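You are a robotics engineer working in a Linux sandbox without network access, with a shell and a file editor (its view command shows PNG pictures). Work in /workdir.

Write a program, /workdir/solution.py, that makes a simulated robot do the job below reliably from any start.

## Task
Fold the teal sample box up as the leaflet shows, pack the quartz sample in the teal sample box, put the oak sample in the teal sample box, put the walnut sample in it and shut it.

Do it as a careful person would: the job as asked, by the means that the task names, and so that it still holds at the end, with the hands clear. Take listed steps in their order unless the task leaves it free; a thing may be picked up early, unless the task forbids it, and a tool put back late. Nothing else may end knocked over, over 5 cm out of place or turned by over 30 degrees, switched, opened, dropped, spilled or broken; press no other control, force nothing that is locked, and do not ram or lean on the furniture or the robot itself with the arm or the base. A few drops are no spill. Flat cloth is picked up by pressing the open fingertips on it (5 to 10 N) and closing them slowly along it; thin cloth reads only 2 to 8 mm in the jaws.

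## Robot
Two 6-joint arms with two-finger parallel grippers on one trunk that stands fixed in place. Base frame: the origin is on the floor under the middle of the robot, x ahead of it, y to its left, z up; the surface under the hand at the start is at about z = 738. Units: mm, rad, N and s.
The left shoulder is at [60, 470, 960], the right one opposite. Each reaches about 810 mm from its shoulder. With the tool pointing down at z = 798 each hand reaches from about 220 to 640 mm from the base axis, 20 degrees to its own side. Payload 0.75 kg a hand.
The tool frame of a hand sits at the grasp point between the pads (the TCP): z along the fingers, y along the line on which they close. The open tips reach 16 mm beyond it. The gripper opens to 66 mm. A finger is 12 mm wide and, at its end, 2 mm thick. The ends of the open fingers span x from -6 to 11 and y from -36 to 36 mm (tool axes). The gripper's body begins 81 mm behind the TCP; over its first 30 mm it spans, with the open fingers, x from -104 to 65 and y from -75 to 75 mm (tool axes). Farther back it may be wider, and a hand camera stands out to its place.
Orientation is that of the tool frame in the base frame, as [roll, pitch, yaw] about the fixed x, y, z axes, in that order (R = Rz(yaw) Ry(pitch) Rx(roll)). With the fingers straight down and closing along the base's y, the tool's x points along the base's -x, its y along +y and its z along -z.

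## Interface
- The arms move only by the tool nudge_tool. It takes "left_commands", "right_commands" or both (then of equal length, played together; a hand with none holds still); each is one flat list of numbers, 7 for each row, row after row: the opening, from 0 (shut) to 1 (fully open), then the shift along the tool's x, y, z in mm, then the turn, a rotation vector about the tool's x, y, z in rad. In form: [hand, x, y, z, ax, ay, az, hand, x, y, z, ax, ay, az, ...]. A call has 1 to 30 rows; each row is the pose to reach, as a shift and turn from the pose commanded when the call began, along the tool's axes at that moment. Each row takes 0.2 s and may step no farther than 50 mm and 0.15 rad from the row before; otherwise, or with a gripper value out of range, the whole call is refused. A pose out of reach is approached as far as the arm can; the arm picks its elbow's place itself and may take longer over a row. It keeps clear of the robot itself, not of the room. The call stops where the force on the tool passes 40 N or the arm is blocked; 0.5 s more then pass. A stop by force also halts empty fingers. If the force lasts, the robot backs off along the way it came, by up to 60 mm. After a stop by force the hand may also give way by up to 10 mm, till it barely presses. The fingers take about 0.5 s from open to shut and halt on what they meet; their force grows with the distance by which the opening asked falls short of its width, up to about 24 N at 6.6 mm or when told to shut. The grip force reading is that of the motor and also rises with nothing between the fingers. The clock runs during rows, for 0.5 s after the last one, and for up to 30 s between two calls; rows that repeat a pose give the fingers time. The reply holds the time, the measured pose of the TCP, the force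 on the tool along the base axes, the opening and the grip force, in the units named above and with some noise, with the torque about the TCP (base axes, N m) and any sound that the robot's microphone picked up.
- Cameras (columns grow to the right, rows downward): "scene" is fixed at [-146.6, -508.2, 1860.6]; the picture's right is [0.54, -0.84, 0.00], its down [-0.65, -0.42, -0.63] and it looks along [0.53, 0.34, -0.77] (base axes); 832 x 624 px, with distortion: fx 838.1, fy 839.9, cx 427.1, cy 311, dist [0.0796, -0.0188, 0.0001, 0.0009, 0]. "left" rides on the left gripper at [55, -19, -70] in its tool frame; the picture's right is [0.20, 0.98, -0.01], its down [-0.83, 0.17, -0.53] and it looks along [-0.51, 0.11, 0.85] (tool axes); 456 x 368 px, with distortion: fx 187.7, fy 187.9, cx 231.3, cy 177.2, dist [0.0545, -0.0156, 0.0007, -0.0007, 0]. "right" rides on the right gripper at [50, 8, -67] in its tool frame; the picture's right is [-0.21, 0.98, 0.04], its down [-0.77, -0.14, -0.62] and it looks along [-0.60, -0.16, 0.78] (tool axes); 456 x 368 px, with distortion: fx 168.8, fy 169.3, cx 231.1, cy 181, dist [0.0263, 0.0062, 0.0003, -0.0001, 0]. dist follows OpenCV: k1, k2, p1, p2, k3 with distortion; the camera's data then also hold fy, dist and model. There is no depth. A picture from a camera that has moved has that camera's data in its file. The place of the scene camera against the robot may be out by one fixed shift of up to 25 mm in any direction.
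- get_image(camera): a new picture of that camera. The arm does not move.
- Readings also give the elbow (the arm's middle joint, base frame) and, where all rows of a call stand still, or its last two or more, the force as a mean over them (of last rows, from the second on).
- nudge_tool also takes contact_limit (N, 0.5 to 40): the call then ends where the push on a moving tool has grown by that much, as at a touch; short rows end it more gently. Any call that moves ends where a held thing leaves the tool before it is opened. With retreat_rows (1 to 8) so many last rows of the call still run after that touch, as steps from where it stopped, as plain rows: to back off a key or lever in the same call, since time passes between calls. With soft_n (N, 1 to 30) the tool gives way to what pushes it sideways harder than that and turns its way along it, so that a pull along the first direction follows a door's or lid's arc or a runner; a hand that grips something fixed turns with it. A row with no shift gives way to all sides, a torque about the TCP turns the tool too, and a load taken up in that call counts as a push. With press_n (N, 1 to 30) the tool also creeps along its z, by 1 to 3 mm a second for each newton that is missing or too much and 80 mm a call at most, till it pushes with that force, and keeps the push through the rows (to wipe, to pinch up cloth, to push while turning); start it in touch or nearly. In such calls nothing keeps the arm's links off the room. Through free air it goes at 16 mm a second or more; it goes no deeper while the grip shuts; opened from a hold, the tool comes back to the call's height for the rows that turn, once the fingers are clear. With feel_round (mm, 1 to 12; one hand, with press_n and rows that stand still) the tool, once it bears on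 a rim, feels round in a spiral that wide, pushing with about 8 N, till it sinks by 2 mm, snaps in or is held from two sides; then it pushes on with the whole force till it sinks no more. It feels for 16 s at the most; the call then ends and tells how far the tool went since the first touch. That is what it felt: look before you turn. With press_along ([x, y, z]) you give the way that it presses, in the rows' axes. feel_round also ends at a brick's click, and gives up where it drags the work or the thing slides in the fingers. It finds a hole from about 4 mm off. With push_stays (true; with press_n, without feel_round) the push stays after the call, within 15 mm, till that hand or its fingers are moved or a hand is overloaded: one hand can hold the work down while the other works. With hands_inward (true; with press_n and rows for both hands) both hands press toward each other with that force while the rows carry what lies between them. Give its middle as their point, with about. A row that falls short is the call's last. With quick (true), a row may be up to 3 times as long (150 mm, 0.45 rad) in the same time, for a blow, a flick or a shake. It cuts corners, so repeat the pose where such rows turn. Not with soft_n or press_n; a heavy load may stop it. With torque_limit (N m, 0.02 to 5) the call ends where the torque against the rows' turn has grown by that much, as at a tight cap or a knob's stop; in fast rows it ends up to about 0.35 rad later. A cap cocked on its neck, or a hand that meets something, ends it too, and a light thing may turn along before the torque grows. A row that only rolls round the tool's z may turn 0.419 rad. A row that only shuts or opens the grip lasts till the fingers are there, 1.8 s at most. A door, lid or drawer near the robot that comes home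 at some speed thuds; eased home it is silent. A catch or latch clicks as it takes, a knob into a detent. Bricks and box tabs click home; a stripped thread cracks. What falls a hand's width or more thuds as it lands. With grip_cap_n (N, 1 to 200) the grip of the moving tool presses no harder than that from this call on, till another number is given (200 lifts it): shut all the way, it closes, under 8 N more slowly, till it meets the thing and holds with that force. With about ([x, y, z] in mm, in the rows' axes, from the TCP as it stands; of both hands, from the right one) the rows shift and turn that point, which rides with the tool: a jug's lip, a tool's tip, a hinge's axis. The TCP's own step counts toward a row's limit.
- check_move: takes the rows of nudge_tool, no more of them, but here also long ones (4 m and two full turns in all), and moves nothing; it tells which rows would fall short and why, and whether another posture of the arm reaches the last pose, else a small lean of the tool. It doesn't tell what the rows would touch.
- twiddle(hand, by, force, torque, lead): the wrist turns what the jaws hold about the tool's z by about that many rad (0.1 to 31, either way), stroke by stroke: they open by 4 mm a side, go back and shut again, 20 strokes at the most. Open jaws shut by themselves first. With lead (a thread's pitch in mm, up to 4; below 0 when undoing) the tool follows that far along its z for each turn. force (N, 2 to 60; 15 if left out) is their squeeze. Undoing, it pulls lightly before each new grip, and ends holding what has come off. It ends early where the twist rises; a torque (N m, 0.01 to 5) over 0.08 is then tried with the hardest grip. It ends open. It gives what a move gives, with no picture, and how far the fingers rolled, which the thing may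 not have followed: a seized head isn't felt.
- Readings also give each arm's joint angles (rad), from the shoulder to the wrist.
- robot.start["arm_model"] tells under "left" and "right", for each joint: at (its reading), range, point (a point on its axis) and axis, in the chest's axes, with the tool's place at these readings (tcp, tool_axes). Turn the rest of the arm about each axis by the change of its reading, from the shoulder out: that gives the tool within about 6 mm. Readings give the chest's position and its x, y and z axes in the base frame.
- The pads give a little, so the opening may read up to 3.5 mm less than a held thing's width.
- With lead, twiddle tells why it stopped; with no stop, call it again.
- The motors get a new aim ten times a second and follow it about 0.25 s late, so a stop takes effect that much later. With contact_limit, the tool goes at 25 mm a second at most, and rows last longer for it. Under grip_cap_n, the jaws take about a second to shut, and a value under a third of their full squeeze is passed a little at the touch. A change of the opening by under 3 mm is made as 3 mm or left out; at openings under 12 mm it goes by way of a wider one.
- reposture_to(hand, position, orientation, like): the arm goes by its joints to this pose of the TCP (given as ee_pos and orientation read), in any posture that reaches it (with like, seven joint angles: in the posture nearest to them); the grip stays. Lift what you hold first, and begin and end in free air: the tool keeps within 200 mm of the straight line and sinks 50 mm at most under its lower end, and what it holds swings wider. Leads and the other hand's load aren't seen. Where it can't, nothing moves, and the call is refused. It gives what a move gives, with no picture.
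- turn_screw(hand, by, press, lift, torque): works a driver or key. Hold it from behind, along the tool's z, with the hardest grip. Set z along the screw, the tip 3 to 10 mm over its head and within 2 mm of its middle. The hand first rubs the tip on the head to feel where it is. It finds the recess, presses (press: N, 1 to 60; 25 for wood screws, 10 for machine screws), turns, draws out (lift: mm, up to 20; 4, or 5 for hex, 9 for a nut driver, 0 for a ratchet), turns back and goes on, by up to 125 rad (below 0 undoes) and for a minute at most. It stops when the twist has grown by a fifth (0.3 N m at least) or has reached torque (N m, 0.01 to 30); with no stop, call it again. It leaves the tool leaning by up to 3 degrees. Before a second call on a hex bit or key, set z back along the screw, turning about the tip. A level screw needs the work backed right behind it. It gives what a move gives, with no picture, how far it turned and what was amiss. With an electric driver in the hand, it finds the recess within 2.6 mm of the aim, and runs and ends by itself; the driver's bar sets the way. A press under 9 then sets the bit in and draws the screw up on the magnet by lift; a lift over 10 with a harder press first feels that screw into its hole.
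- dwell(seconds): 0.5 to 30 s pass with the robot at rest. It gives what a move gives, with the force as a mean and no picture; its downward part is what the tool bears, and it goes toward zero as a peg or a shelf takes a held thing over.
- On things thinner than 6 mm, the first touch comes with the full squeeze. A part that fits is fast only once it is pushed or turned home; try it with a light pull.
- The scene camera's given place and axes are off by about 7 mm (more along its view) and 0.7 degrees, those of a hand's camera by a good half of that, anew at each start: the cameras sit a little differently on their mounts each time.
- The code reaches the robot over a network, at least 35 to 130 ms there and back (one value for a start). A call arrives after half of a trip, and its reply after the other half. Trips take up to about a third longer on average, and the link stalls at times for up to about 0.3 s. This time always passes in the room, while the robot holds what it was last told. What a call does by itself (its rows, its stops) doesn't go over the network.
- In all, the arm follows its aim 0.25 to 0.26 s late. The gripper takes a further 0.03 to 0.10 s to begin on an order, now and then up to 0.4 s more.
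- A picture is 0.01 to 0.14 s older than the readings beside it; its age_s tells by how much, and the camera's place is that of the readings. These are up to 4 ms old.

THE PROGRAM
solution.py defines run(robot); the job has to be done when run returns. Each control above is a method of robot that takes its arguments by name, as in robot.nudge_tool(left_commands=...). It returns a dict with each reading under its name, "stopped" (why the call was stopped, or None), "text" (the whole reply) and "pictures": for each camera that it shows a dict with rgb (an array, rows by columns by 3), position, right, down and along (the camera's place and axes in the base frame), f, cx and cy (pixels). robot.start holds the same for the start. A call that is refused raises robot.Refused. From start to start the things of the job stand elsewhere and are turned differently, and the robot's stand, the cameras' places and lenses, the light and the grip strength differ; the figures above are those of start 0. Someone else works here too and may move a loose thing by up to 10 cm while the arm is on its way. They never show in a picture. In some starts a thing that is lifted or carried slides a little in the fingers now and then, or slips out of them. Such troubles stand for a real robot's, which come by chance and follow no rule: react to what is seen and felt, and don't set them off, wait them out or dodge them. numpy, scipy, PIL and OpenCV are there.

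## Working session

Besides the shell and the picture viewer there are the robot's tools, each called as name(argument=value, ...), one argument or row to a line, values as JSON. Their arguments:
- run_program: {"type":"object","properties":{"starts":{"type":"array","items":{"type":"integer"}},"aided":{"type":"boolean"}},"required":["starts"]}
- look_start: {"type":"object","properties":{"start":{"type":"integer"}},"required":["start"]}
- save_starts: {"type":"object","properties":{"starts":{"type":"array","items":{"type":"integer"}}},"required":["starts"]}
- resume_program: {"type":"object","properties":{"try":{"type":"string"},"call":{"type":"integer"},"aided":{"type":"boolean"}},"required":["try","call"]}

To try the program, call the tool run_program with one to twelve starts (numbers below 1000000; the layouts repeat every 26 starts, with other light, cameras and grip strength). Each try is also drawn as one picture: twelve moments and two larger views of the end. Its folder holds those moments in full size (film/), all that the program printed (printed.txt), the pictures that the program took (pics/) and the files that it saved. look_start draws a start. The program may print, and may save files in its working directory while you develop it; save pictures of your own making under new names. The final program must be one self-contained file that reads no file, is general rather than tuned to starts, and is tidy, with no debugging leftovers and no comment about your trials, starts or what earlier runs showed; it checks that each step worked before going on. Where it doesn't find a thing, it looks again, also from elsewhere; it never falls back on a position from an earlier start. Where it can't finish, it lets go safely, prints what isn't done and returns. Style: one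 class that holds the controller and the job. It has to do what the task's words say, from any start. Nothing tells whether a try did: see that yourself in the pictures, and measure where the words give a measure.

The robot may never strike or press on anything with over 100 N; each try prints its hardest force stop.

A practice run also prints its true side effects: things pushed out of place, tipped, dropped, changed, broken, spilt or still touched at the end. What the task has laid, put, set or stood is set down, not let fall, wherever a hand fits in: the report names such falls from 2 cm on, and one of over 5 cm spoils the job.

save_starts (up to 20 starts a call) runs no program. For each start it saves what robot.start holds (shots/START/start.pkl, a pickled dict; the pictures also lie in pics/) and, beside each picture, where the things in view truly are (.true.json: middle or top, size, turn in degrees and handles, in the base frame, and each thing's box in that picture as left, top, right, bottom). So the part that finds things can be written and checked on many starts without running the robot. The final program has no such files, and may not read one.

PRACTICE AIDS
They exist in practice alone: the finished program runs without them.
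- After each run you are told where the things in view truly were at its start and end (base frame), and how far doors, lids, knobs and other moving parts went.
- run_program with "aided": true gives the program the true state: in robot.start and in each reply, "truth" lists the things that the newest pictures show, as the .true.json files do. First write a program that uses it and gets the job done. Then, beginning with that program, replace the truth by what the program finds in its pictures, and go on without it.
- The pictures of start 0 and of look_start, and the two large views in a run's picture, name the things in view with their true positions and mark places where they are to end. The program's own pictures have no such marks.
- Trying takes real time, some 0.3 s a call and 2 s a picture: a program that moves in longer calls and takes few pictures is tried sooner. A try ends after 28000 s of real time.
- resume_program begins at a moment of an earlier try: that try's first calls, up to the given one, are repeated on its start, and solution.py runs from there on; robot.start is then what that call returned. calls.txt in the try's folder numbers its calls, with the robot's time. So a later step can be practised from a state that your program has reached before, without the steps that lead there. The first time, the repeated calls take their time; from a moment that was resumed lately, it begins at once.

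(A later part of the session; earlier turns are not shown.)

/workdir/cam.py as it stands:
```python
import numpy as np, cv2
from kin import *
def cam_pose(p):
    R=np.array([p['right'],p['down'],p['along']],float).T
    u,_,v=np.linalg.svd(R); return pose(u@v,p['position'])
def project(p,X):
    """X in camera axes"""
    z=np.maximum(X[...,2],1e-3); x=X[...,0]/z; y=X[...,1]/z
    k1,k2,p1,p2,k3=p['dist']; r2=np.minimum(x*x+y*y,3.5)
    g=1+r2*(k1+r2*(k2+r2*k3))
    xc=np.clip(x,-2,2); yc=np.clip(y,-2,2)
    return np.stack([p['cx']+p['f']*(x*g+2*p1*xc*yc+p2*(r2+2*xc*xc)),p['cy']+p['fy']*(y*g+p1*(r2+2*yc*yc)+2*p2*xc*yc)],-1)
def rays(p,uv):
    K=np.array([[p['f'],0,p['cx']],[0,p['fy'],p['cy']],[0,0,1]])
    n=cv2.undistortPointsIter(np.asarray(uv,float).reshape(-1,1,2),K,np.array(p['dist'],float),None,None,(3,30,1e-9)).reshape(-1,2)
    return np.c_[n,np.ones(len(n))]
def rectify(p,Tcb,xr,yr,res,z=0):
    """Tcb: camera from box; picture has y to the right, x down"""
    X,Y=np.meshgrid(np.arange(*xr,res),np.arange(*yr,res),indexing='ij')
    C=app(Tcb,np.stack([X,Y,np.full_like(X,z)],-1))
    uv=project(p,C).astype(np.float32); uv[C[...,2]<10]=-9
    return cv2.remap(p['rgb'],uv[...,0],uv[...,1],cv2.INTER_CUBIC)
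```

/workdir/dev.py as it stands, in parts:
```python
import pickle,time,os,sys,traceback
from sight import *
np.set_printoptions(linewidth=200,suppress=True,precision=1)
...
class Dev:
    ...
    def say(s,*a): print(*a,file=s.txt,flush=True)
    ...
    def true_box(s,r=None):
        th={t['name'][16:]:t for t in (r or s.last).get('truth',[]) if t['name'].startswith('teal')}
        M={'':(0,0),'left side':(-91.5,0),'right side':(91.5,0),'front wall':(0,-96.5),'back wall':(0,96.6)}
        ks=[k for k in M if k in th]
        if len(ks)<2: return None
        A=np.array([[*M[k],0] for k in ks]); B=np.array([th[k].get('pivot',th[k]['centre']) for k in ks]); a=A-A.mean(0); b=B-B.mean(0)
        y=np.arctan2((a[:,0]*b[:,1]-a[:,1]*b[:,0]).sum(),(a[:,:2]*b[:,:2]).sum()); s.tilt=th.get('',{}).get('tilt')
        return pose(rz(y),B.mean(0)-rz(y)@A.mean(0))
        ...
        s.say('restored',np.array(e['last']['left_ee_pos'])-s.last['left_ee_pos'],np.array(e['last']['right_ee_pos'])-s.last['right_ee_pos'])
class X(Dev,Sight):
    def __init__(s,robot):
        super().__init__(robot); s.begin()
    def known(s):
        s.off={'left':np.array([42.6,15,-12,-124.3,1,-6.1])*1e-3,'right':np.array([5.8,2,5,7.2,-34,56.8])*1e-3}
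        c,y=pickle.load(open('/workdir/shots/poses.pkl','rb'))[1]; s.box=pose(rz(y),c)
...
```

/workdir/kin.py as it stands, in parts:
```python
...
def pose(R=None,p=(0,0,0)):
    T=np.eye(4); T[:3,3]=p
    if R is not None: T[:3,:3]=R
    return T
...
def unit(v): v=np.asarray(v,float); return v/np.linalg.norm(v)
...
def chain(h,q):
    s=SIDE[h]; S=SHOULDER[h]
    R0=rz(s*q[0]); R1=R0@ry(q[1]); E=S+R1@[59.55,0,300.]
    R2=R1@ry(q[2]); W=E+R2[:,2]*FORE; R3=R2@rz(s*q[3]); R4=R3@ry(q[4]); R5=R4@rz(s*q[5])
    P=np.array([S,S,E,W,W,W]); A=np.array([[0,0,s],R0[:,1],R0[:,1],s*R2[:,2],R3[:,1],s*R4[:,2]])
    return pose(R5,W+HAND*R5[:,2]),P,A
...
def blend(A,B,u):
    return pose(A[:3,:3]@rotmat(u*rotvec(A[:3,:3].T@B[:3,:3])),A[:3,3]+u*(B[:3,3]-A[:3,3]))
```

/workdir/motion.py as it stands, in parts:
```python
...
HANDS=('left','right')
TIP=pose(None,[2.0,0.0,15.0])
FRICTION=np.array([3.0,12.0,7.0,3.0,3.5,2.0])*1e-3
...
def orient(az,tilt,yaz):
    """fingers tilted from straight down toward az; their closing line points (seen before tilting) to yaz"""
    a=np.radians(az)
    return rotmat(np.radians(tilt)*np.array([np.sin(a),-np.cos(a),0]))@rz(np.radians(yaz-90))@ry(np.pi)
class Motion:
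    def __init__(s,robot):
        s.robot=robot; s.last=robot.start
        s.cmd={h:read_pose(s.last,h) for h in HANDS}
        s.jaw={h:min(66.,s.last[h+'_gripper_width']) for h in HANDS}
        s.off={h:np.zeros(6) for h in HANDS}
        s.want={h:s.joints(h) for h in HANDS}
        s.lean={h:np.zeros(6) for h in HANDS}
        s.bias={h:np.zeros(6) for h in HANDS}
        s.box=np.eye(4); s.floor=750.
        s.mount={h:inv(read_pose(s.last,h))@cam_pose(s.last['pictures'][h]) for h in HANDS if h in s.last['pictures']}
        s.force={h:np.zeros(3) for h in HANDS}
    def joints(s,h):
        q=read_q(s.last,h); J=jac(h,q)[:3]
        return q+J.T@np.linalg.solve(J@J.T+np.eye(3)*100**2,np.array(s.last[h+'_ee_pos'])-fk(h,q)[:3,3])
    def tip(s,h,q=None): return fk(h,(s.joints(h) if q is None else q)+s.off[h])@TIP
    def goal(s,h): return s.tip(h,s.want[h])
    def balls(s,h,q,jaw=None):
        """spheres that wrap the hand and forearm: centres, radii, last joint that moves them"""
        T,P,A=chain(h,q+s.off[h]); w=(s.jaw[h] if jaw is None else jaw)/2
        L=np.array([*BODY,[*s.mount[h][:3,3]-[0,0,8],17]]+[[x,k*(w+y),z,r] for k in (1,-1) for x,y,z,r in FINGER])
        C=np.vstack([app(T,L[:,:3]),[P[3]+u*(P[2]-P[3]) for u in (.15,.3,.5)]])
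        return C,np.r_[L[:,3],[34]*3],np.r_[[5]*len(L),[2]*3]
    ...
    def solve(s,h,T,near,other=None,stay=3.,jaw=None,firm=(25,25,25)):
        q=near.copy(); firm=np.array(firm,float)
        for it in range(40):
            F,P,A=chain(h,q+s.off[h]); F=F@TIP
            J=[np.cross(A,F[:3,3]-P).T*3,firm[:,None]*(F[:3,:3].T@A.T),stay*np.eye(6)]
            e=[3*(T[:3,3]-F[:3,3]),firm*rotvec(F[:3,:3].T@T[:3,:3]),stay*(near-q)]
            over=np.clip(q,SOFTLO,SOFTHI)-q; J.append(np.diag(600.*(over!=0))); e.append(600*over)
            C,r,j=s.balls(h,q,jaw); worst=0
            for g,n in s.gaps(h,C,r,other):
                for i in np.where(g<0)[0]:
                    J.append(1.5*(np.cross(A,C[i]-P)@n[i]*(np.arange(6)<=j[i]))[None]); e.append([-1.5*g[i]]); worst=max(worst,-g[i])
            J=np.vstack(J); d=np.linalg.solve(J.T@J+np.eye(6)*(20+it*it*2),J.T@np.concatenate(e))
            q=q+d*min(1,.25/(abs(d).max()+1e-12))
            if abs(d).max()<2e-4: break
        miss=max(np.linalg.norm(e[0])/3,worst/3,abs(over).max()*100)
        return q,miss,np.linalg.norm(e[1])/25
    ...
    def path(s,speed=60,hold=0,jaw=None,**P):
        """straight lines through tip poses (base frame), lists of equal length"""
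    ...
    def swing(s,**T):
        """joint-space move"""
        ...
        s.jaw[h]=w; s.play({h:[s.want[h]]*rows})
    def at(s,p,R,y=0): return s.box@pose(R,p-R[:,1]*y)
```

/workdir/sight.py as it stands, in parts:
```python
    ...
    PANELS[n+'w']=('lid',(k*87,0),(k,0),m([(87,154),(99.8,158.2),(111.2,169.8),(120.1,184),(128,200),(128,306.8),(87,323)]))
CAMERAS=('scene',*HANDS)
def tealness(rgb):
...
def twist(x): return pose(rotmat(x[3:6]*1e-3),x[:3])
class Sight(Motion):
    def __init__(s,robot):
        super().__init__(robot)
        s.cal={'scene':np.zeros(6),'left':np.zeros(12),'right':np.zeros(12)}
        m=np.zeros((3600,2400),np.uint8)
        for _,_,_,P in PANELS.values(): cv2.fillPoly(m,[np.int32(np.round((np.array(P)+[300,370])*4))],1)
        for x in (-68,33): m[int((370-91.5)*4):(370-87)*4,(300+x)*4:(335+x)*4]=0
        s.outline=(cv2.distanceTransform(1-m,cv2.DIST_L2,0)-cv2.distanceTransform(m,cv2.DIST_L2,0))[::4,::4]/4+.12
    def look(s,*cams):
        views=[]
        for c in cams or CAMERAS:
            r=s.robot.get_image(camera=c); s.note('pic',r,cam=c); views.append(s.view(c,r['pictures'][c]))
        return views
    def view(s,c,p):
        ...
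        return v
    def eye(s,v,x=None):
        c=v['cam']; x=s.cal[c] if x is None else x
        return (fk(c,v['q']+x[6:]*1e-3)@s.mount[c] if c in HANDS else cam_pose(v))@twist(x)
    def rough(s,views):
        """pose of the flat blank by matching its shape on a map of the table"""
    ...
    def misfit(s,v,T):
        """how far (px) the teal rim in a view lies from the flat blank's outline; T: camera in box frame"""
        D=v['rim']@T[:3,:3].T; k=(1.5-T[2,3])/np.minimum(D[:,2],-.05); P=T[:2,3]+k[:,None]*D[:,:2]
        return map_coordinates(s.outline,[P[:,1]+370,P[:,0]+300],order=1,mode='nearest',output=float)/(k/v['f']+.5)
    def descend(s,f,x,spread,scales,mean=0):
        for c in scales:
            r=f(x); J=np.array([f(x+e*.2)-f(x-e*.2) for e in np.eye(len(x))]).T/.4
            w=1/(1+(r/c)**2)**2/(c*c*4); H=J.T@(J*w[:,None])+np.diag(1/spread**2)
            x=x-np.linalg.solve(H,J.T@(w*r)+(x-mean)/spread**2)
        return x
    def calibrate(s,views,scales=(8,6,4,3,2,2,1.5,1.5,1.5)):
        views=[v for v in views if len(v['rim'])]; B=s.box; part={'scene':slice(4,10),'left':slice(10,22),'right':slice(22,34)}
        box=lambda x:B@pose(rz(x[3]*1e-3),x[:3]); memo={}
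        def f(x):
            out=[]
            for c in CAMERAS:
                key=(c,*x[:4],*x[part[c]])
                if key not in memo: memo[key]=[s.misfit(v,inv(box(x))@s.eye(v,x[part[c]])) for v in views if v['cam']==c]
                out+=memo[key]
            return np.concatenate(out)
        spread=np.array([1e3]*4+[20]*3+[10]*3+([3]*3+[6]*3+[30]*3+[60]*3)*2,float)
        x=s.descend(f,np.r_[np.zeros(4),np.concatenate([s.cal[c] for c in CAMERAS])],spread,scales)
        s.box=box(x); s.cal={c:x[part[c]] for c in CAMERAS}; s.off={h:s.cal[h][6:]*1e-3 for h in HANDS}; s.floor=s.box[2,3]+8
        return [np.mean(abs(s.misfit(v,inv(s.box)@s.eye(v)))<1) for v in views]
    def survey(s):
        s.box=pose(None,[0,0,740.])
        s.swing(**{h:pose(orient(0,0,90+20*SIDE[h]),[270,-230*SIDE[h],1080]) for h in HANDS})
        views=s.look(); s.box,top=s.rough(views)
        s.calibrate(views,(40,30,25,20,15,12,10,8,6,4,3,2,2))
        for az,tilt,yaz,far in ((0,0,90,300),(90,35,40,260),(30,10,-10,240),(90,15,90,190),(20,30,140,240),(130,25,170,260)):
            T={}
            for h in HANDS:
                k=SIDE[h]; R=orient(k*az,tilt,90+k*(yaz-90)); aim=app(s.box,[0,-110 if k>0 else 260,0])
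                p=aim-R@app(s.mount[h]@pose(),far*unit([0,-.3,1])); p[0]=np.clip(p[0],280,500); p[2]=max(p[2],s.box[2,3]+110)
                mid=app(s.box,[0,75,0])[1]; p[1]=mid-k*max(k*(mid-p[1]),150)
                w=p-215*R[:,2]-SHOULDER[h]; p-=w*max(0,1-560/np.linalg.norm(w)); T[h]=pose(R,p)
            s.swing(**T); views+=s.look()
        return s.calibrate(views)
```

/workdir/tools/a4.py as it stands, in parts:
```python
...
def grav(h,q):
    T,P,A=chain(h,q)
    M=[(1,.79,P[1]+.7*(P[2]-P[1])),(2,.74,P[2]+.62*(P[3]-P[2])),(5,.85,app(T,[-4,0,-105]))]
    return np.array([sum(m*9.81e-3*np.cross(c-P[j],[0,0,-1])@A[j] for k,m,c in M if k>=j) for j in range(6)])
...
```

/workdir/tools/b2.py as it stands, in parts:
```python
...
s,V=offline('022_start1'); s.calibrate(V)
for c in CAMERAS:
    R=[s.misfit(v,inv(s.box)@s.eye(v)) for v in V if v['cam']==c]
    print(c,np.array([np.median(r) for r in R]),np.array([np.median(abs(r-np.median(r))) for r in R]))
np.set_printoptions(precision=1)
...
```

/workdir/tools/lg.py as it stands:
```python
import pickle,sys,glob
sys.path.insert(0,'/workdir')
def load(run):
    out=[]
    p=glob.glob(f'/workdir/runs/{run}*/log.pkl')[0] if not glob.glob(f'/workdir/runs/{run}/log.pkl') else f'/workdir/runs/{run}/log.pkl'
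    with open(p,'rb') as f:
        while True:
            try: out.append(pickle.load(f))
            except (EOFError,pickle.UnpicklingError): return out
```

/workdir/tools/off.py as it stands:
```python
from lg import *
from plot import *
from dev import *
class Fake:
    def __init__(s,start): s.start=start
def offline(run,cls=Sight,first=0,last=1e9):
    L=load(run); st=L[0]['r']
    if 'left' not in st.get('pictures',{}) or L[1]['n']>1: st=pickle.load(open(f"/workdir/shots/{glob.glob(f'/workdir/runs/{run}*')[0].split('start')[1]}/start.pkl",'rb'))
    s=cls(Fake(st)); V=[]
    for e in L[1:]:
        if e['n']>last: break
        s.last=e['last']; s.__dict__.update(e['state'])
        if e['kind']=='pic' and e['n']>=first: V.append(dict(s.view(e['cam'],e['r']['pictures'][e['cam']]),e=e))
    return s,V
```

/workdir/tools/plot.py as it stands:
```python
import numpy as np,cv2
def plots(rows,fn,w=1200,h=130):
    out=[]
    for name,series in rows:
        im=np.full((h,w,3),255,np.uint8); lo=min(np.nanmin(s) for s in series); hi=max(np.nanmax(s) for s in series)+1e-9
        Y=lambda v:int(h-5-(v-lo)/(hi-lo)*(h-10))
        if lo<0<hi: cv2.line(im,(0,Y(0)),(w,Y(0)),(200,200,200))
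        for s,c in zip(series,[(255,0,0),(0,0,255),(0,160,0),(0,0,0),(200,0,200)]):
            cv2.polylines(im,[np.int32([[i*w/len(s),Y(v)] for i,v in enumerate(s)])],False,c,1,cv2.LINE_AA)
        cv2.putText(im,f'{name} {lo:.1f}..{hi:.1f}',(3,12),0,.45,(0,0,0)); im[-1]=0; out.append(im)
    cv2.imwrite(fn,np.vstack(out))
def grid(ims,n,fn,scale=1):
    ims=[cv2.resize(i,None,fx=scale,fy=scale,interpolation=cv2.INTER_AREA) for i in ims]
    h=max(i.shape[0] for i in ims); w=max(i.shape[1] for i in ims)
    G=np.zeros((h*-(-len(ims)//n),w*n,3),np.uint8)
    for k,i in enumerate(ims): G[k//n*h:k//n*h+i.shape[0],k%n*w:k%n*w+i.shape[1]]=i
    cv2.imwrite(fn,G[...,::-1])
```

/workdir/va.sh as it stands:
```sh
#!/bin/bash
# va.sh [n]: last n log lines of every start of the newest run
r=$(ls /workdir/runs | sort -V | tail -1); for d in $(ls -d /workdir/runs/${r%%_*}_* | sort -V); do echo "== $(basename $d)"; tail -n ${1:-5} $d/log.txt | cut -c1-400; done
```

View /workdir/pics/a.png

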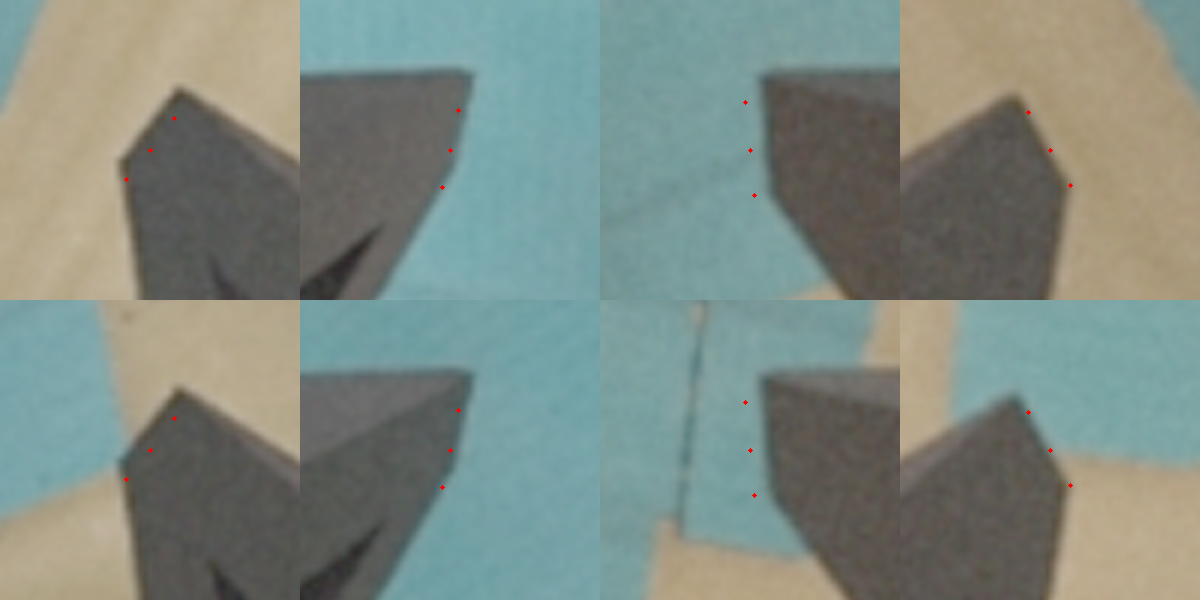

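```bash
cd /workdir && python3 - <<'E'
t=open('sight.py').read()
t=t.replace("""    def eye(s,v,x=None):""","""    def corners(s,h,v,rgb):
        \"\"\"where the outer corners of the open fingertips show in a hand's picture\"\"\"
        out=[]; grey=rgb.astype(np.float32).max(-1)
        for k in (1,-1):
            c,back=project(v,app(inv(s.mount[h]),np.array([CORNER,CORNER+[4,4,-16]])*[1,k,1])); d=unit(c-back); n=np.array([-d[1],d[0]])
            A,B=np.meshgrid(np.arange(-26,18,.25),np.arange(-18,18,.25),indexing='ij'); G=np.float32(c+A[...,None]*d+B[...,None]*n)
            g=cv2.GaussianBlur(cv2.remap(grey,G[...,0],G[...,1],cv2.INTER_LINEAR),(0,0),2); dark=np.median(g[:30,55:90])
            lab=cv2.connectedComponents(np.uint8(g<.5*(dark+np.median(g[130:]))))[1]; m=lab==lab[15,72]
            a,b=(A+.7*B)[m].max(),(A-.7*B)[m].max(); out.append(c+d*(a+b)/2+n*(a-b)/1.4)
        return np.array(out)
    def eye(s,v,x=None):""").replace("CAMERAS=","CORNER=np.array([-3.,33.,15.])\nCAMERAS=",1)
open('sight.py','w').write(t)
E
cat > tools/b3.py <<'E'
from off import *
from scipy.optimize import least_squares
R={'left':[],'right':[]}
for k in range(26):
    st=pickle.load(open(f'/workdir/shots/{k}/start.pkl','rb')); s=Sight.__new__(Sight); Motion.__init__(s,Fake(st))
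    for h in HANDS:
        v=st['pictures'][h]; uv=s.corners(h,v,v['rgb'])
        S=least_squares(lambda x:(project(v,app(inv(s.mount[h]),x+np.array([[0,33,0],[0,-33,0]])))-uv).ravel(),[-3,0,15.])
        R[h].append([*S.x,np.linalg.norm(S.fun),st[h+'_gripper_width'],*s.mount[h][:3,3]])
for h in HANDS:
    A=np.array(R[h]); print(A[:8]); print(np.median(A,0),1.48*np.median(abs(A-np.median(A,0)),0))
E
cd tools; python3 b3.py
```

```text
[[  3.9   2.7  24.2   4.6  66.1  54.7 -18.4 -70.7]
 [  2.3   2.4  24.6   4.2  66.   46.1 -17.3 -69.5]
 [ -0.4   0.9  25.8   8.4  66.1  49.2 -12.  -67.5]
 [  5.   -1.   17.9   0.6  65.9  53.5 -10.9 -69.7]
 [  4.9   0.2  18.8   2.3  65.9  53.2  -9.4 -67.1]
 [ -4.9   2.   28.7   1.4  65.9  54.4 -14.2 -68.4]
 [  2.4  -0.7  23.4   1.8  65.9  52.7 -14.1 -70.1]
 [  3.2   2.1  24.9   4.6  65.9  48.7 -12.  -68.4]]
[  1.7   0.6  24.3   2.3  66.   49.  -14.4 -68.5] [3.3 2.4 4.1 1.8 0.1 5.2 4.5 1.8]
[[  1.2  -1.9  20.8   1.1  66.1  50.    8.6 -65.9]
 [  4.3   4.4  16.3   4.   66.   46.3  10.8 -66.2]
 [ -0.1  -4.2  26.9   0.8  66.1  51.1  16.6 -67.9]
 [ -2.3   3.5  32.4   2.4  65.9  52.   11.9 -71.4]
 [  4.   -1.5  18.4   1.3  65.9  52.2   9.3 -70.2]
 [  5.    1.   16.1   2.7  65.9  52.5  10.2 -65.9]
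 [  4.7   0.4  18.5   2.   65.9  56.6  10.1 -70.8]
 [  4.3   1.4  17.6   0.   65.9  49.7  15.9 -71.3]]
[  3.1   1.1  20.5   1.9  66.   51.4  13.7 -69. ] [2.3 2.3 4.  1.3 0.1 2.4 4.5 3.3]
```

```bash
cd /workdir && cat > tools/b4.py <<'E'
from off import *
ims=[]
for k in range(6):
    st=pickle.load(open(f'/workdir/shots/{k}/start.pkl','rb')); s=Sight.__new__(Sight); Motion.__init__(s,Fake(st))
    for h in HANDS:
        v=st['pictures'][h]; uv=s.corners(h,v,v['rgb'])
        for u,j in zip(uv,(1,-1)):
            c=project(v,app(inv(s.mount[h]),CORNER*[1,j,1]))
            im=cv2.warpAffine(v['rgb'],np.array([[3,0,75-3*c[0]],[0,3,75-3*c[1]]]),(150,150),flags=cv2.INTER_CUBIC); im=(255*(im/255)**.5).astype(np.uint8)
            cv2.circle(im,tuple(np.int32(75+3*(u-c))),2,(255,0,0),-1); cv2.circle(im,(75,75),2,(0,0,255),-1); ims.append(im)
grid(ims,8,'/workdir/pics/a.png')
E
cd tools; python3 b4.py
```

```text
(no output)
```

View /workdir/pics/a.png

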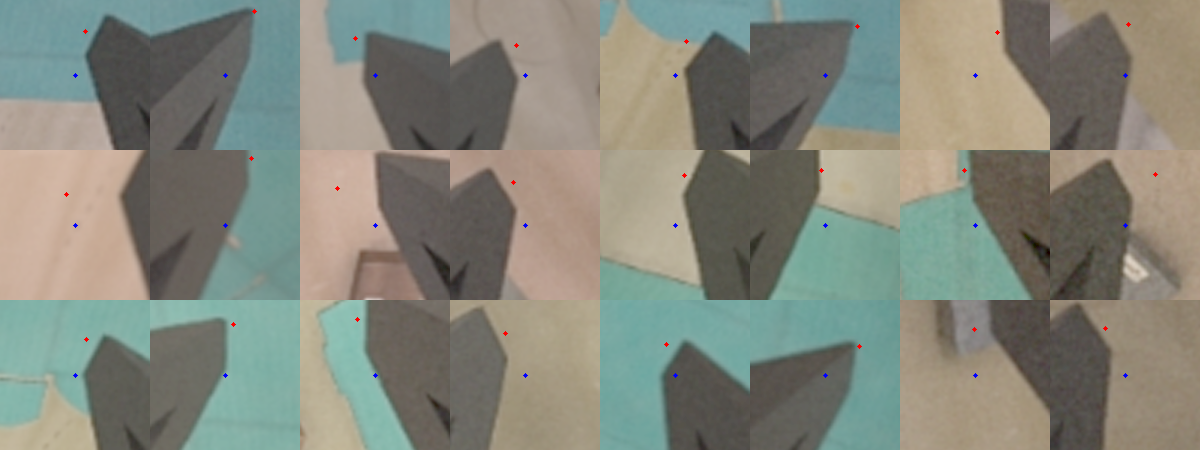

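```bash
cd /workdir && python3 - <<'E'
t=open('sight.py').read()
a=t.index("            c,back=project"); b=t.index("        return np.array(out)")
t=t[:a]+"""            c,end,back=project(v,app(inv(s.mount[h]),(CORNER+[[0,0,0],[-8,0,0],[4,6,-16]])*[1,k,1])); d=unit(unit(c-back)+unit(c-end)); n=np.array([-d[1],d[0]])
            for size in (30,14,8):
                A,B=np.meshgrid(*[np.linspace(-size,size,121)]*2,indexing='ij'); G=np.float32(c+A[...,None]*d+B[...,None]*n)
                g=cv2.remap(grey,G[...,0],G[...,1],cv2.INTER_LINEAR); dark=np.median(g[:25,50:71])
                lab=cv2.connectedComponents(np.uint8(g<.5*(dark+np.median(g[90:,30:91]))))[1]; m=lab==np.median(lab[:25,50:71])
                a,b=(A+.5*B)[m].max(),(A-.5*B)[m].max(); c=c+d*(a+b)/2+n*(a-b)
            out.append(c)
"""+t[b:]
t=t.replace("CORNER=np.array([-3.,33.,15.])","CORNER=np.array([7.,33.,15.])").replace("grey=rgb.astype(np.float32).max(-1)","grey=cv2.GaussianBlur(rgb.astype(np.float32)[...,1],(0,0),.5)")
open('sight.py','w').write(t)
E
cd tools; python3 b3.py; python3 b4.py
```

```text
[[  8.6   2.9  19.7   0.2  66.1  54.7 -18.4 -70.7]
 [  7.5   2.6  17.9   0.6  66.   46.1 -17.3 -69.5]
 [ 22.7   4.7  15.2  37.2  66.1  49.2 -12.  -67.5]
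 [ 12.8  -1.   15.4   0.1  65.9  53.5 -10.9 -69.7]
 [  9.3   0.3  13.1   1.1  65.9  53.2  -9.4 -67.1]
 [ -0.3   2.2  23.2   0.3  65.9  54.4 -14.2 -68.4]
 [  6.8  -0.5  17.5   0.2  65.9  52.7 -14.1 -70.1]
 [  8.5   2.1  19.    0.8  65.9  48.7 -12.  -68.4]]
[  7.6   0.4  17.6   0.6  66.   49.  -14.4 -68.5] [3.9 2.5 3.5 0.4 0.1 5.2 4.5 1.8]
[[  5.8  -1.9  14.9   0.1  66.1  50.    8.6 -65.9]
 [ 11.4   4.1  12.1   0.2  66.   46.3  10.8 -66.2]
 [ 11.3   1.   13.7   0.5  66.1  51.1  16.6 -67.9]
 [  8.9   1.5  20.2   0.1  65.9  52.   11.9 -71.4]
 [ 11.2  -1.3  14.8   0.9  65.9  52.2   9.3 -70.2]
 [ 14.9   2.3  11.6   0.9  65.9  52.5  10.2 -65.9]
 [  8.7   0.1  13.6   1.   65.9  56.6  10.1 -70.8]
 [ -2.2 -21.1  57.2  12.2  65.9  49.7  15.9 -71.3]]
[  8.8   1.1  16.7   0.4  66.   51.4  13.7 -69. ] [4.2 2.6 5.2 0.4 0.1 2.4 4.5 3.3]
```

View /workdir/pics/a.png

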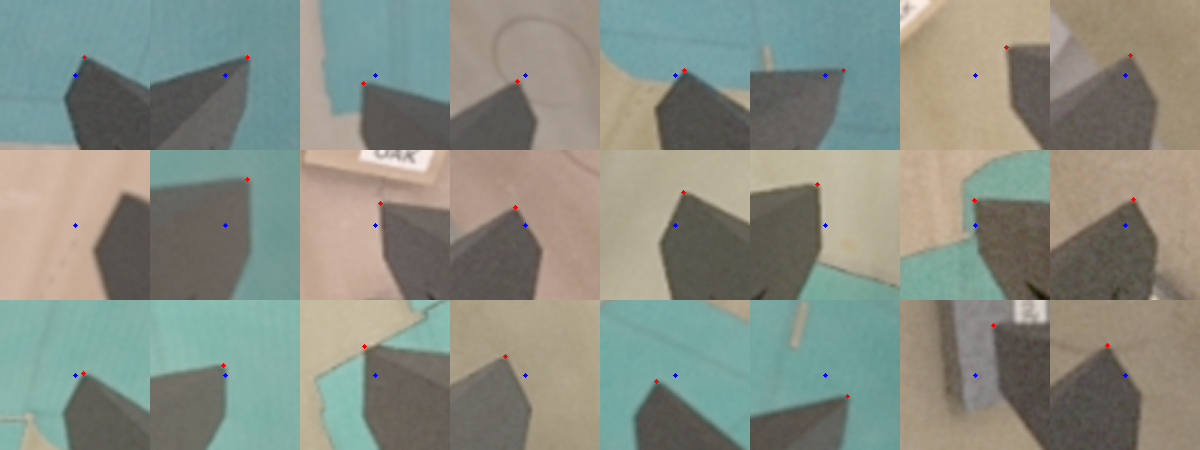

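```bash
cd /workdir && python3 - <<'E'
t=open('sight.py').read()
t=t.replace("dark=np.median(g[:25,50:71])","dark=np.percentile(g[:20],15)").replace("m=lab==np.median(lab[:25,50:71])","m=lab==np.bincount(lab[:20].ravel(),minlength=2)[1:].argmax()+1")
t=t.replace("CORNER=np.array([7.,33.,15.])","CORNER=np.array([8.7,32.6,16.])")
t=t.replace("""if v['cam']==c]
                out""","""if v['cam']==c]+[
                    np.tile(np.ravel(project(v,app(inv(s.mount[c]@twist(x[part[c]])),CORNER*[[1,1,1],[1,-1,1]]))-uv)*.1,3000) for v,uv in tips.get(c,[])]
                out""")
t=t.replace("""        views=[v for v in views if len(v['rim'])]; B""","""        tips={h:[(V[0],s.corners(h,V[0],np.mean([v['rgb'] for v in V],0)))] for h in HANDS for V in [[v for v in views if v['cam']==h]]}
        views=[v for v in views if len(v['rim'])]; B""")
open('sight.py','w').write(t)
E
sed -i 's/TIP=pose(None,\[2.0,0.0,15.0\])/TIP=pose(None,[4.0,0.0,16.0])/' motion.py
cd tools; sed -i '/^O=\[\]/,$d' b2.py; cat >> b2.py <<'E'
from scipy.optimize import least_squares
from a4 import grav
O=[]
for e in load('004_start1'):
    if e['kind']=='pic' and e['cam']!='scene': s.last=e['last']; O.append(s.view(e['cam'],e['r']['pictures'][e['cam']]))
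for h in HANDS:
  W=[dict(v,rim=v['rim'][::3]) for v in O+H if v['cam']==h and len(v['rim'])]; G=[grav(h,v['q']) for v in W]
  uv=s.corners(h,W[-1],np.mean([v['rgb'] for v in H if v['cam']==h],0))
  for name,sp in (('fixed',(0,0,0,0,0)),('box',(20,0,0,0,0)),('flex',(0,20,0,0,0)),('play',(0,0,10,0,0)),('f',(0,0,0,20,0)),('bias',(0,0,0,0,5)),('all-box',(0,20,10,20,5)),('all',(20,20,10,20,5))):
    S=np.r_[[4]*3,[6]*3,[50]*6,[sp[0]]*4,[sp[1]]*4,[sp[2]]*4,[sp[3]]*3,sp[4]]; on=S>0
    def f(y):
        x=np.zeros(len(S)); x[on]=y; M=s.mount[h]@twist(x); I=inv(B@pose(rz(x[15]*1e-3),x[12:15])); r=[]
        for v,g in zip(W,G):
            dq=x[6:12].copy(); dq[1:5]+=x[16:20]*g[1:5]+x[20:24]*np.tanh(g[1:5]/.03)
            r.append(s.misfit(dict(v,rim=(v['rim']+[x[25]*1e-3,x[26]*1e-3,0])*[1,1,1+x[24]*1e-3]),I@fk(h,v['q']+dq*1e-3)@M)-x[27]*.1)
        r=np.concatenate(r); r=r/np.sqrt(1+r*r)
        return np.r_[r,np.ravel(project(W[0],app(inv(M),CORNER*[[1,1,1],[1,-1,1]]))-uv),y/S[on]]
    R=least_squares(f,np.r_[s.cal[h],np.zeros(on.sum()-12)],diff_step=None,x_scale=S[on],max_nfev=12); print(h,name,round(R.cost,1),R.x)
E
python3 b2.py
```

```text
scene [-0.13 -0.1  -0.19 -0.09 -0.13 -0.24 -0.19] [0.32 0.25 0.19 0.26 0.25 0.37 0.23]
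left [-0.13  0.23  0.2   0.09  0.11 -0.17  0.05] [0.18 0.35 0.19 0.24 0.28 0.23 0.42]
right [-0.14 -0.01 -0.22 -0.05  0.01 -0.08 -0.08] [0.15 0.29 0.18 0.18 0.3  0.23 0.26]
hands [ 3.5  5.  -1.8] [  -2.5   -1.5   -0.9   -5.2    5.7    0.5   35.2    7.2   -1.3 -121.9   -1.9  -11. ] [ -3.2   0.5   5.7  -6.3   1.    0.6   8.3   0.9  -2.5   4.2 -34.5  51.1]
left fixed 308.0 [  -2.9   -1.2   -0.3   -2.5    6.3    3.4   42.5    2.    -1.9 -122.4   -2.3  -13.9]
left box 193.2 [  -3.    -0.5   -2.4   -4.9    4.9    3.4   34.7    3.1    1.7 -122.4   -1.3  -14.     1.5    5.5    0.1    3.2]
left flex 279.6 [  -2.6   -0.9   -1.8   -4.7    4.4    2.7   42.2   15.7   -7.9 -122.3    1.8  -13.3   -0.9   -0.6    1.6   -1.2]
left play 304.6 [  -2.8   -1.2   -0.3   -2.7    6.     3.2   42.4    2.3   -2.5 -122.3   -1.4  -13.9    0.1   -0.1    0.8   -0.3]
left f 297.0 [  -3.    -1.2   -1.7   -9.4    4.3    3.4   42.8    1.2   -2.3 -122.4   -1.6  -13.5    5.5    2.8   -9.3]
left bias 273.7 [  -2.7   -0.9   -1.6   -2.6    5.5    3.1   42.3    2.    -3.  -121.7   -1.4  -13.7    6.2]
left all-box 244.0 [  -3.1   -0.6   -2.6   -2.2    4.4    2.9   41.2   12.4   -4.1 -120.7    3.6  -14.7   -0.6   -1.6    2.5    7.1    0.5   -0.2    0.1   -2.5    0.9    3.     2.9    5.7]
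left all 176.6 [  -3.    -1.5   -1.5   -5.5    4.3    2.8   34.7    3.7    3.1 -121.5   -3.5  -15.3    1.6    5.    -2.5    3.3    0.    -0.3    5.5    5.2    0.2    0.1   -0.1    0.1    1.4    2.8   -0.5    2.6]
right fixed 352.9 [ -3.5   1.9   1.6  -9.4   1.7   0.5   5.6  -2.1   7.9   4.9 -31.9  58.5]
right box 175.1 [ -3.1   0.6   4.7  -7.4   1.2   0.9  -1.5   5.3  -4.9   3.9 -33.2  50.6   6.7   0.5  -2.4   2.8]
right flex 325.7 [ -3.2   1.6   2.6  -7.4   1.3   0.3   5.3 -15.5  18.    5.3 -32.7  58.    1.1  -1.9   4.7   0.8]
right play 342.4 [ -3.6   1.7   1.5 -10.    1.9   0.8   5.7  -2.6   8.6   4.6 -32.4  58.3  -0.1   0.3   0.8  -1.3]
right f 303.7 [ -3.    1.6   2.6   2.7  -6.3  -2.4   5.2  -0.7   6.9   5.5 -31.7  60.6  -4.9   9.6  16.3]
right bias 301.1 [ -3.    1.6   2.  -10.5   0.7  -0.4   5.6   0.8   5.    4.7 -31.   57.4  -6.7]
right all-box 251.9 [ -3.5   1.    3.3  -3.2  -4.3  -1.    5.8  -9.3  10.4   4.7 -32.3  58.9   0.7  -0.5   6.8   4.1  -0.4   0.4   0.   -0.8  -0.6   9.7   8.1  -5.3]
right all 146.6 [ -3.    0.4   4.7  -5.8  -2.4  -0.4  -0.6   8.8  -6.2   4.2 -33.1  52.3   6.4   0.6  -2.5   2.4  -0.3   0.1  -1.1  -2.7   0.3  -0.2   0.5   0.2  -0.7   5.1   3.4  -1.9]
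```

```bash
cd /workdir && python3 - <<'E'
t=open('motion.py').read()
t=t.replace("s.off={h:np.zeros(6) for h in HANDS}\n","s.off={h:np.zeros(6) for h in HANDS}; s.shift={h:np.zeros(3) for h in HANDS}\n")
t=t.replace("    def tip(s,h,q=None): return fk(h,(s.joints(h) if q is None else q)+s.off[h])@TIP","""    def arm(s,h,q):
        T,P,A=chain(h,q+s.off[h]); T[:3,3]+=s.shift[h]
        return T,P+s.shift[h],A
    def tip(s,h,q=None): return s.arm(h,s.joints(h) if q is None else q)[0]@TIP""")
t=t.replace("T,P,A=chain(h,q+s.off[h]); w=","T,P,A=s.arm(h,q); w=").replace("F,P,A=chain(h,q+s.off[h]);","F,P,A=s.arm(h,q);")
t=t.replace("def at(s,p,R,y=0): return s.box@pose(R,p-R[:,1]*y)","def at(s,p,R,y=0): return s.box@pose(R,np.array(p,float)-R[:,1]*y)")
open('motion.py','w').write(t)
t=open('sight.py').read()
t=t.replace("s.cal={'scene':np.zeros(6),'left':np.zeros(12),'right':np.zeros(12)}","s.cal={'scene':np.zeros(7),'left':np.zeros(16),'right':np.zeros(16)}")
t=t.replace("(fk(c,v['q']+x[6:]*1e-3)@s.mount[c]","(pose(None,x[13:])@fk(c,v['q']+x[7:13]*1e-3)@s.mount[c]")
t=t.replace("{'scene':slice(4,10),'left':slice(10,22),'right':slice(22,34)}","{'scene':slice(4,11),'left':slice(11,27),'right':slice(27,43)}")
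t=t.replace("s.eye(v,x[part[c]])) for v","s.eye(v,x[part[c]]))-x[part[c]][6] for v")
t=t.replace("[1e3]*4+[20]*3+[10]*3+([3]*3+[6]*3+[30]*3+[60]*3)*2","[1e3]*4+[20]*3+[10]*3+[.3]+([4]*3+[6]*3+[.3]+[30]*3+[60]*3+[4]*3)*2")
t=t.replace("s.off={h:s.cal[h][6:]*1e-3 for h in HANDS};","s.off={h:s.cal[h][7:13]*1e-3 for h in HANDS}; s.shift={h:s.cal[h][13:] for h in HANDS};")
t=t.replace("*.1,3000)","*.1,1000)")
t+='''    def locate(s,views,scales=(20,14,10,7,5,3,2,1.5,1.5)):
        views=[v for v in views if len(v['rim'])]; B=s.box; E=[s.eye(v) for v in views]
        box=lambda x:B@pose(rz(x[2]*1e-3),[*x[:2],0])
        f=lambda x:np.concatenate([s.misfit(v,inv(box(x))@e)-s.cal[v['cam']][6] for v,e in zip(views,E)])
        x=s.descend(f,np.zeros(3),np.full(3,1e3),scales); s.box=box(x)
        return np.mean(abs(f(x))<1.5)
'''
t=t.replace("""    def survey(s):
        s.box=pose(None,[0,0,740.])
        s.swing(**{h:pose(orient(0,0,90+20*SIDE[h]),[270,-230*SIDE[h],1080]) for h in HANDS})
        views=s.look(); s.box,top=s.rough(views)
        s.calibrate(views,(40,30,25,20,15,12,10,8,6,4,3,2,2))
        for az,tilt,yaz,far in ((0,0,90,300),(90,35,40,260),(30,10,-10,240),(90,15,90,190),(20,30,140,240),(130,25,170,260)):""","""    def overview(s):
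        s.swing(**{h:pose(orient(0,0,90+20*SIDE[h]),[270,-200*SIDE[h],1080]) for h in HANDS})
        return s.look()
    def find_blank(s):
        s.box=pose(None,[0,0,740.]); views=s.overview(); s.box,top=s.rough(views)
        s.calibrate(views,(40,30,25,20,15,12,10,8,6,4,3,2,2))
        return s.survey(views,((90,35,40,260),(90,15,90,190),(130,25,170,260)))
    def survey(s,views,stands=((130,25,170,260),(20,30,140,240),(90,15,90,190),(90,35,40,260),(30,10,-10,240),(0,0,90,300))):
        for az,tilt,yaz,far in stands:""").replace("s.swing(**T); views+=s.look()","s.swing(**T); views+=s.look(*HANDS)")
open('sight.py','w').write(t)
E
cat > job.py <<'E'
from sight import *
WORK=(415.,30.)
class Job(Sight):
    def reachable(s,h,p,yaz,least=0):
        """pose with the tip at p, tilted away from the shoulder no more than the reach asks"""
        d=p-SHOULDER[h]; r=np.hypot(*d[:2]); az=np.degrees(np.arctan2(d[1],d[0]))
        return pose(orient(az,max(least,np.degrees(np.arcsin(np.clip((r-555)/215,0,.8)))),yaz),p)
    def drag(s,target):
        up=lambda z:pose(None,[0,0,z]); spots={}
        far=lambda h,p:max(np.linalg.norm((app(B,p)-SHOULDER[h])[:2]) for B in (s.box,target))
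        for h in HANDS:
            p=np.array([0,-125 if h=='right' else 250,1.5]); p[0]=np.clip(330-app(s.box,p)[0],-50,70)
            if far(h,p)<690: spots[h]=p
        if len(spots)<2:
            p=np.array([0,65,1.5]); spots={min(HANDS,key=lambda h:far(h,p)):p}
        for h in HANDS: s.jaw[h]=0.
        on=lambda h,u,z=0:up(z)@s.reachable(h,app(blend(s.box,target,u),spots[h]),90+20*SIDE[h])
        s.swing(**{h:on(h,0,70) if h in spots else pose(orient(0,0,90+20*SIDE[h]),[300,-300*SIDE[h],950]) for h in HANDS})
        s.path(speed=100,**{h:on(h,0) for h in spots})
        for h in spots: s.force[h]=np.array([0,0,-8.])
        s.path(**{h:on(h,0) for h in spots}); start={h:s.tip(h)[:3,3]-s.goal(h)[:3,3] for h in spots}
        s.path(speed=80,**{h:[on(h,u) for u in (.25,.5,.75,1)] for h in spots})
        for k in range(2):
            s.path(**{h:pose(None,(on(h,1)[:3,3]+start[h]-s.tip(h)[:3,3])*[1,1,0])@s.goal(h) for h in spots})
        s.path(**{h:on(h,1) for h in spots})
        for h in spots: s.force[h]=np.zeros(3)
        s.path(speed=150,**{h:on(h,1,130) for h in spots})
        for h in HANDS: s.jaw[h]=66.
    def centre_blank(s):
        for k in range(4):
            target=pose(None,[*WORK,s.box[2,3]]); D=inv(target)@s.box
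            if k and np.linalg.norm(D[:2,3])<10 and abs(D[1,0])<.035: break
            s.drag(target); views=s.overview(); s.box=s.rough(views)[0]; s.locate(views)
        return s.survey(views)
E
sed -i 's/^from sight import \*/from job import */; s/class X(Dev,Sight)/class X(Dev,Job)/' dev.py
cat > solution.py <<'E'
import sys; sys.path.insert(0,'/workdir')
from dev import *
@guarded
def run(s):
    s.quiet=True
    for f in (s.find_blank,s.centre_blank):
        q=f(); B=s.true_box(); D=inv(B)@s.box
        s.say(s.calls,(np.array(q)*100).astype(int),D[:3,3],np.degrees(D[1,0]).round(1),B[:3,3],np.degrees(B[1,0]).round(1))
        for c in HANDS: s.say(c,s.cal[c])
E
```

```text
(no output)
```

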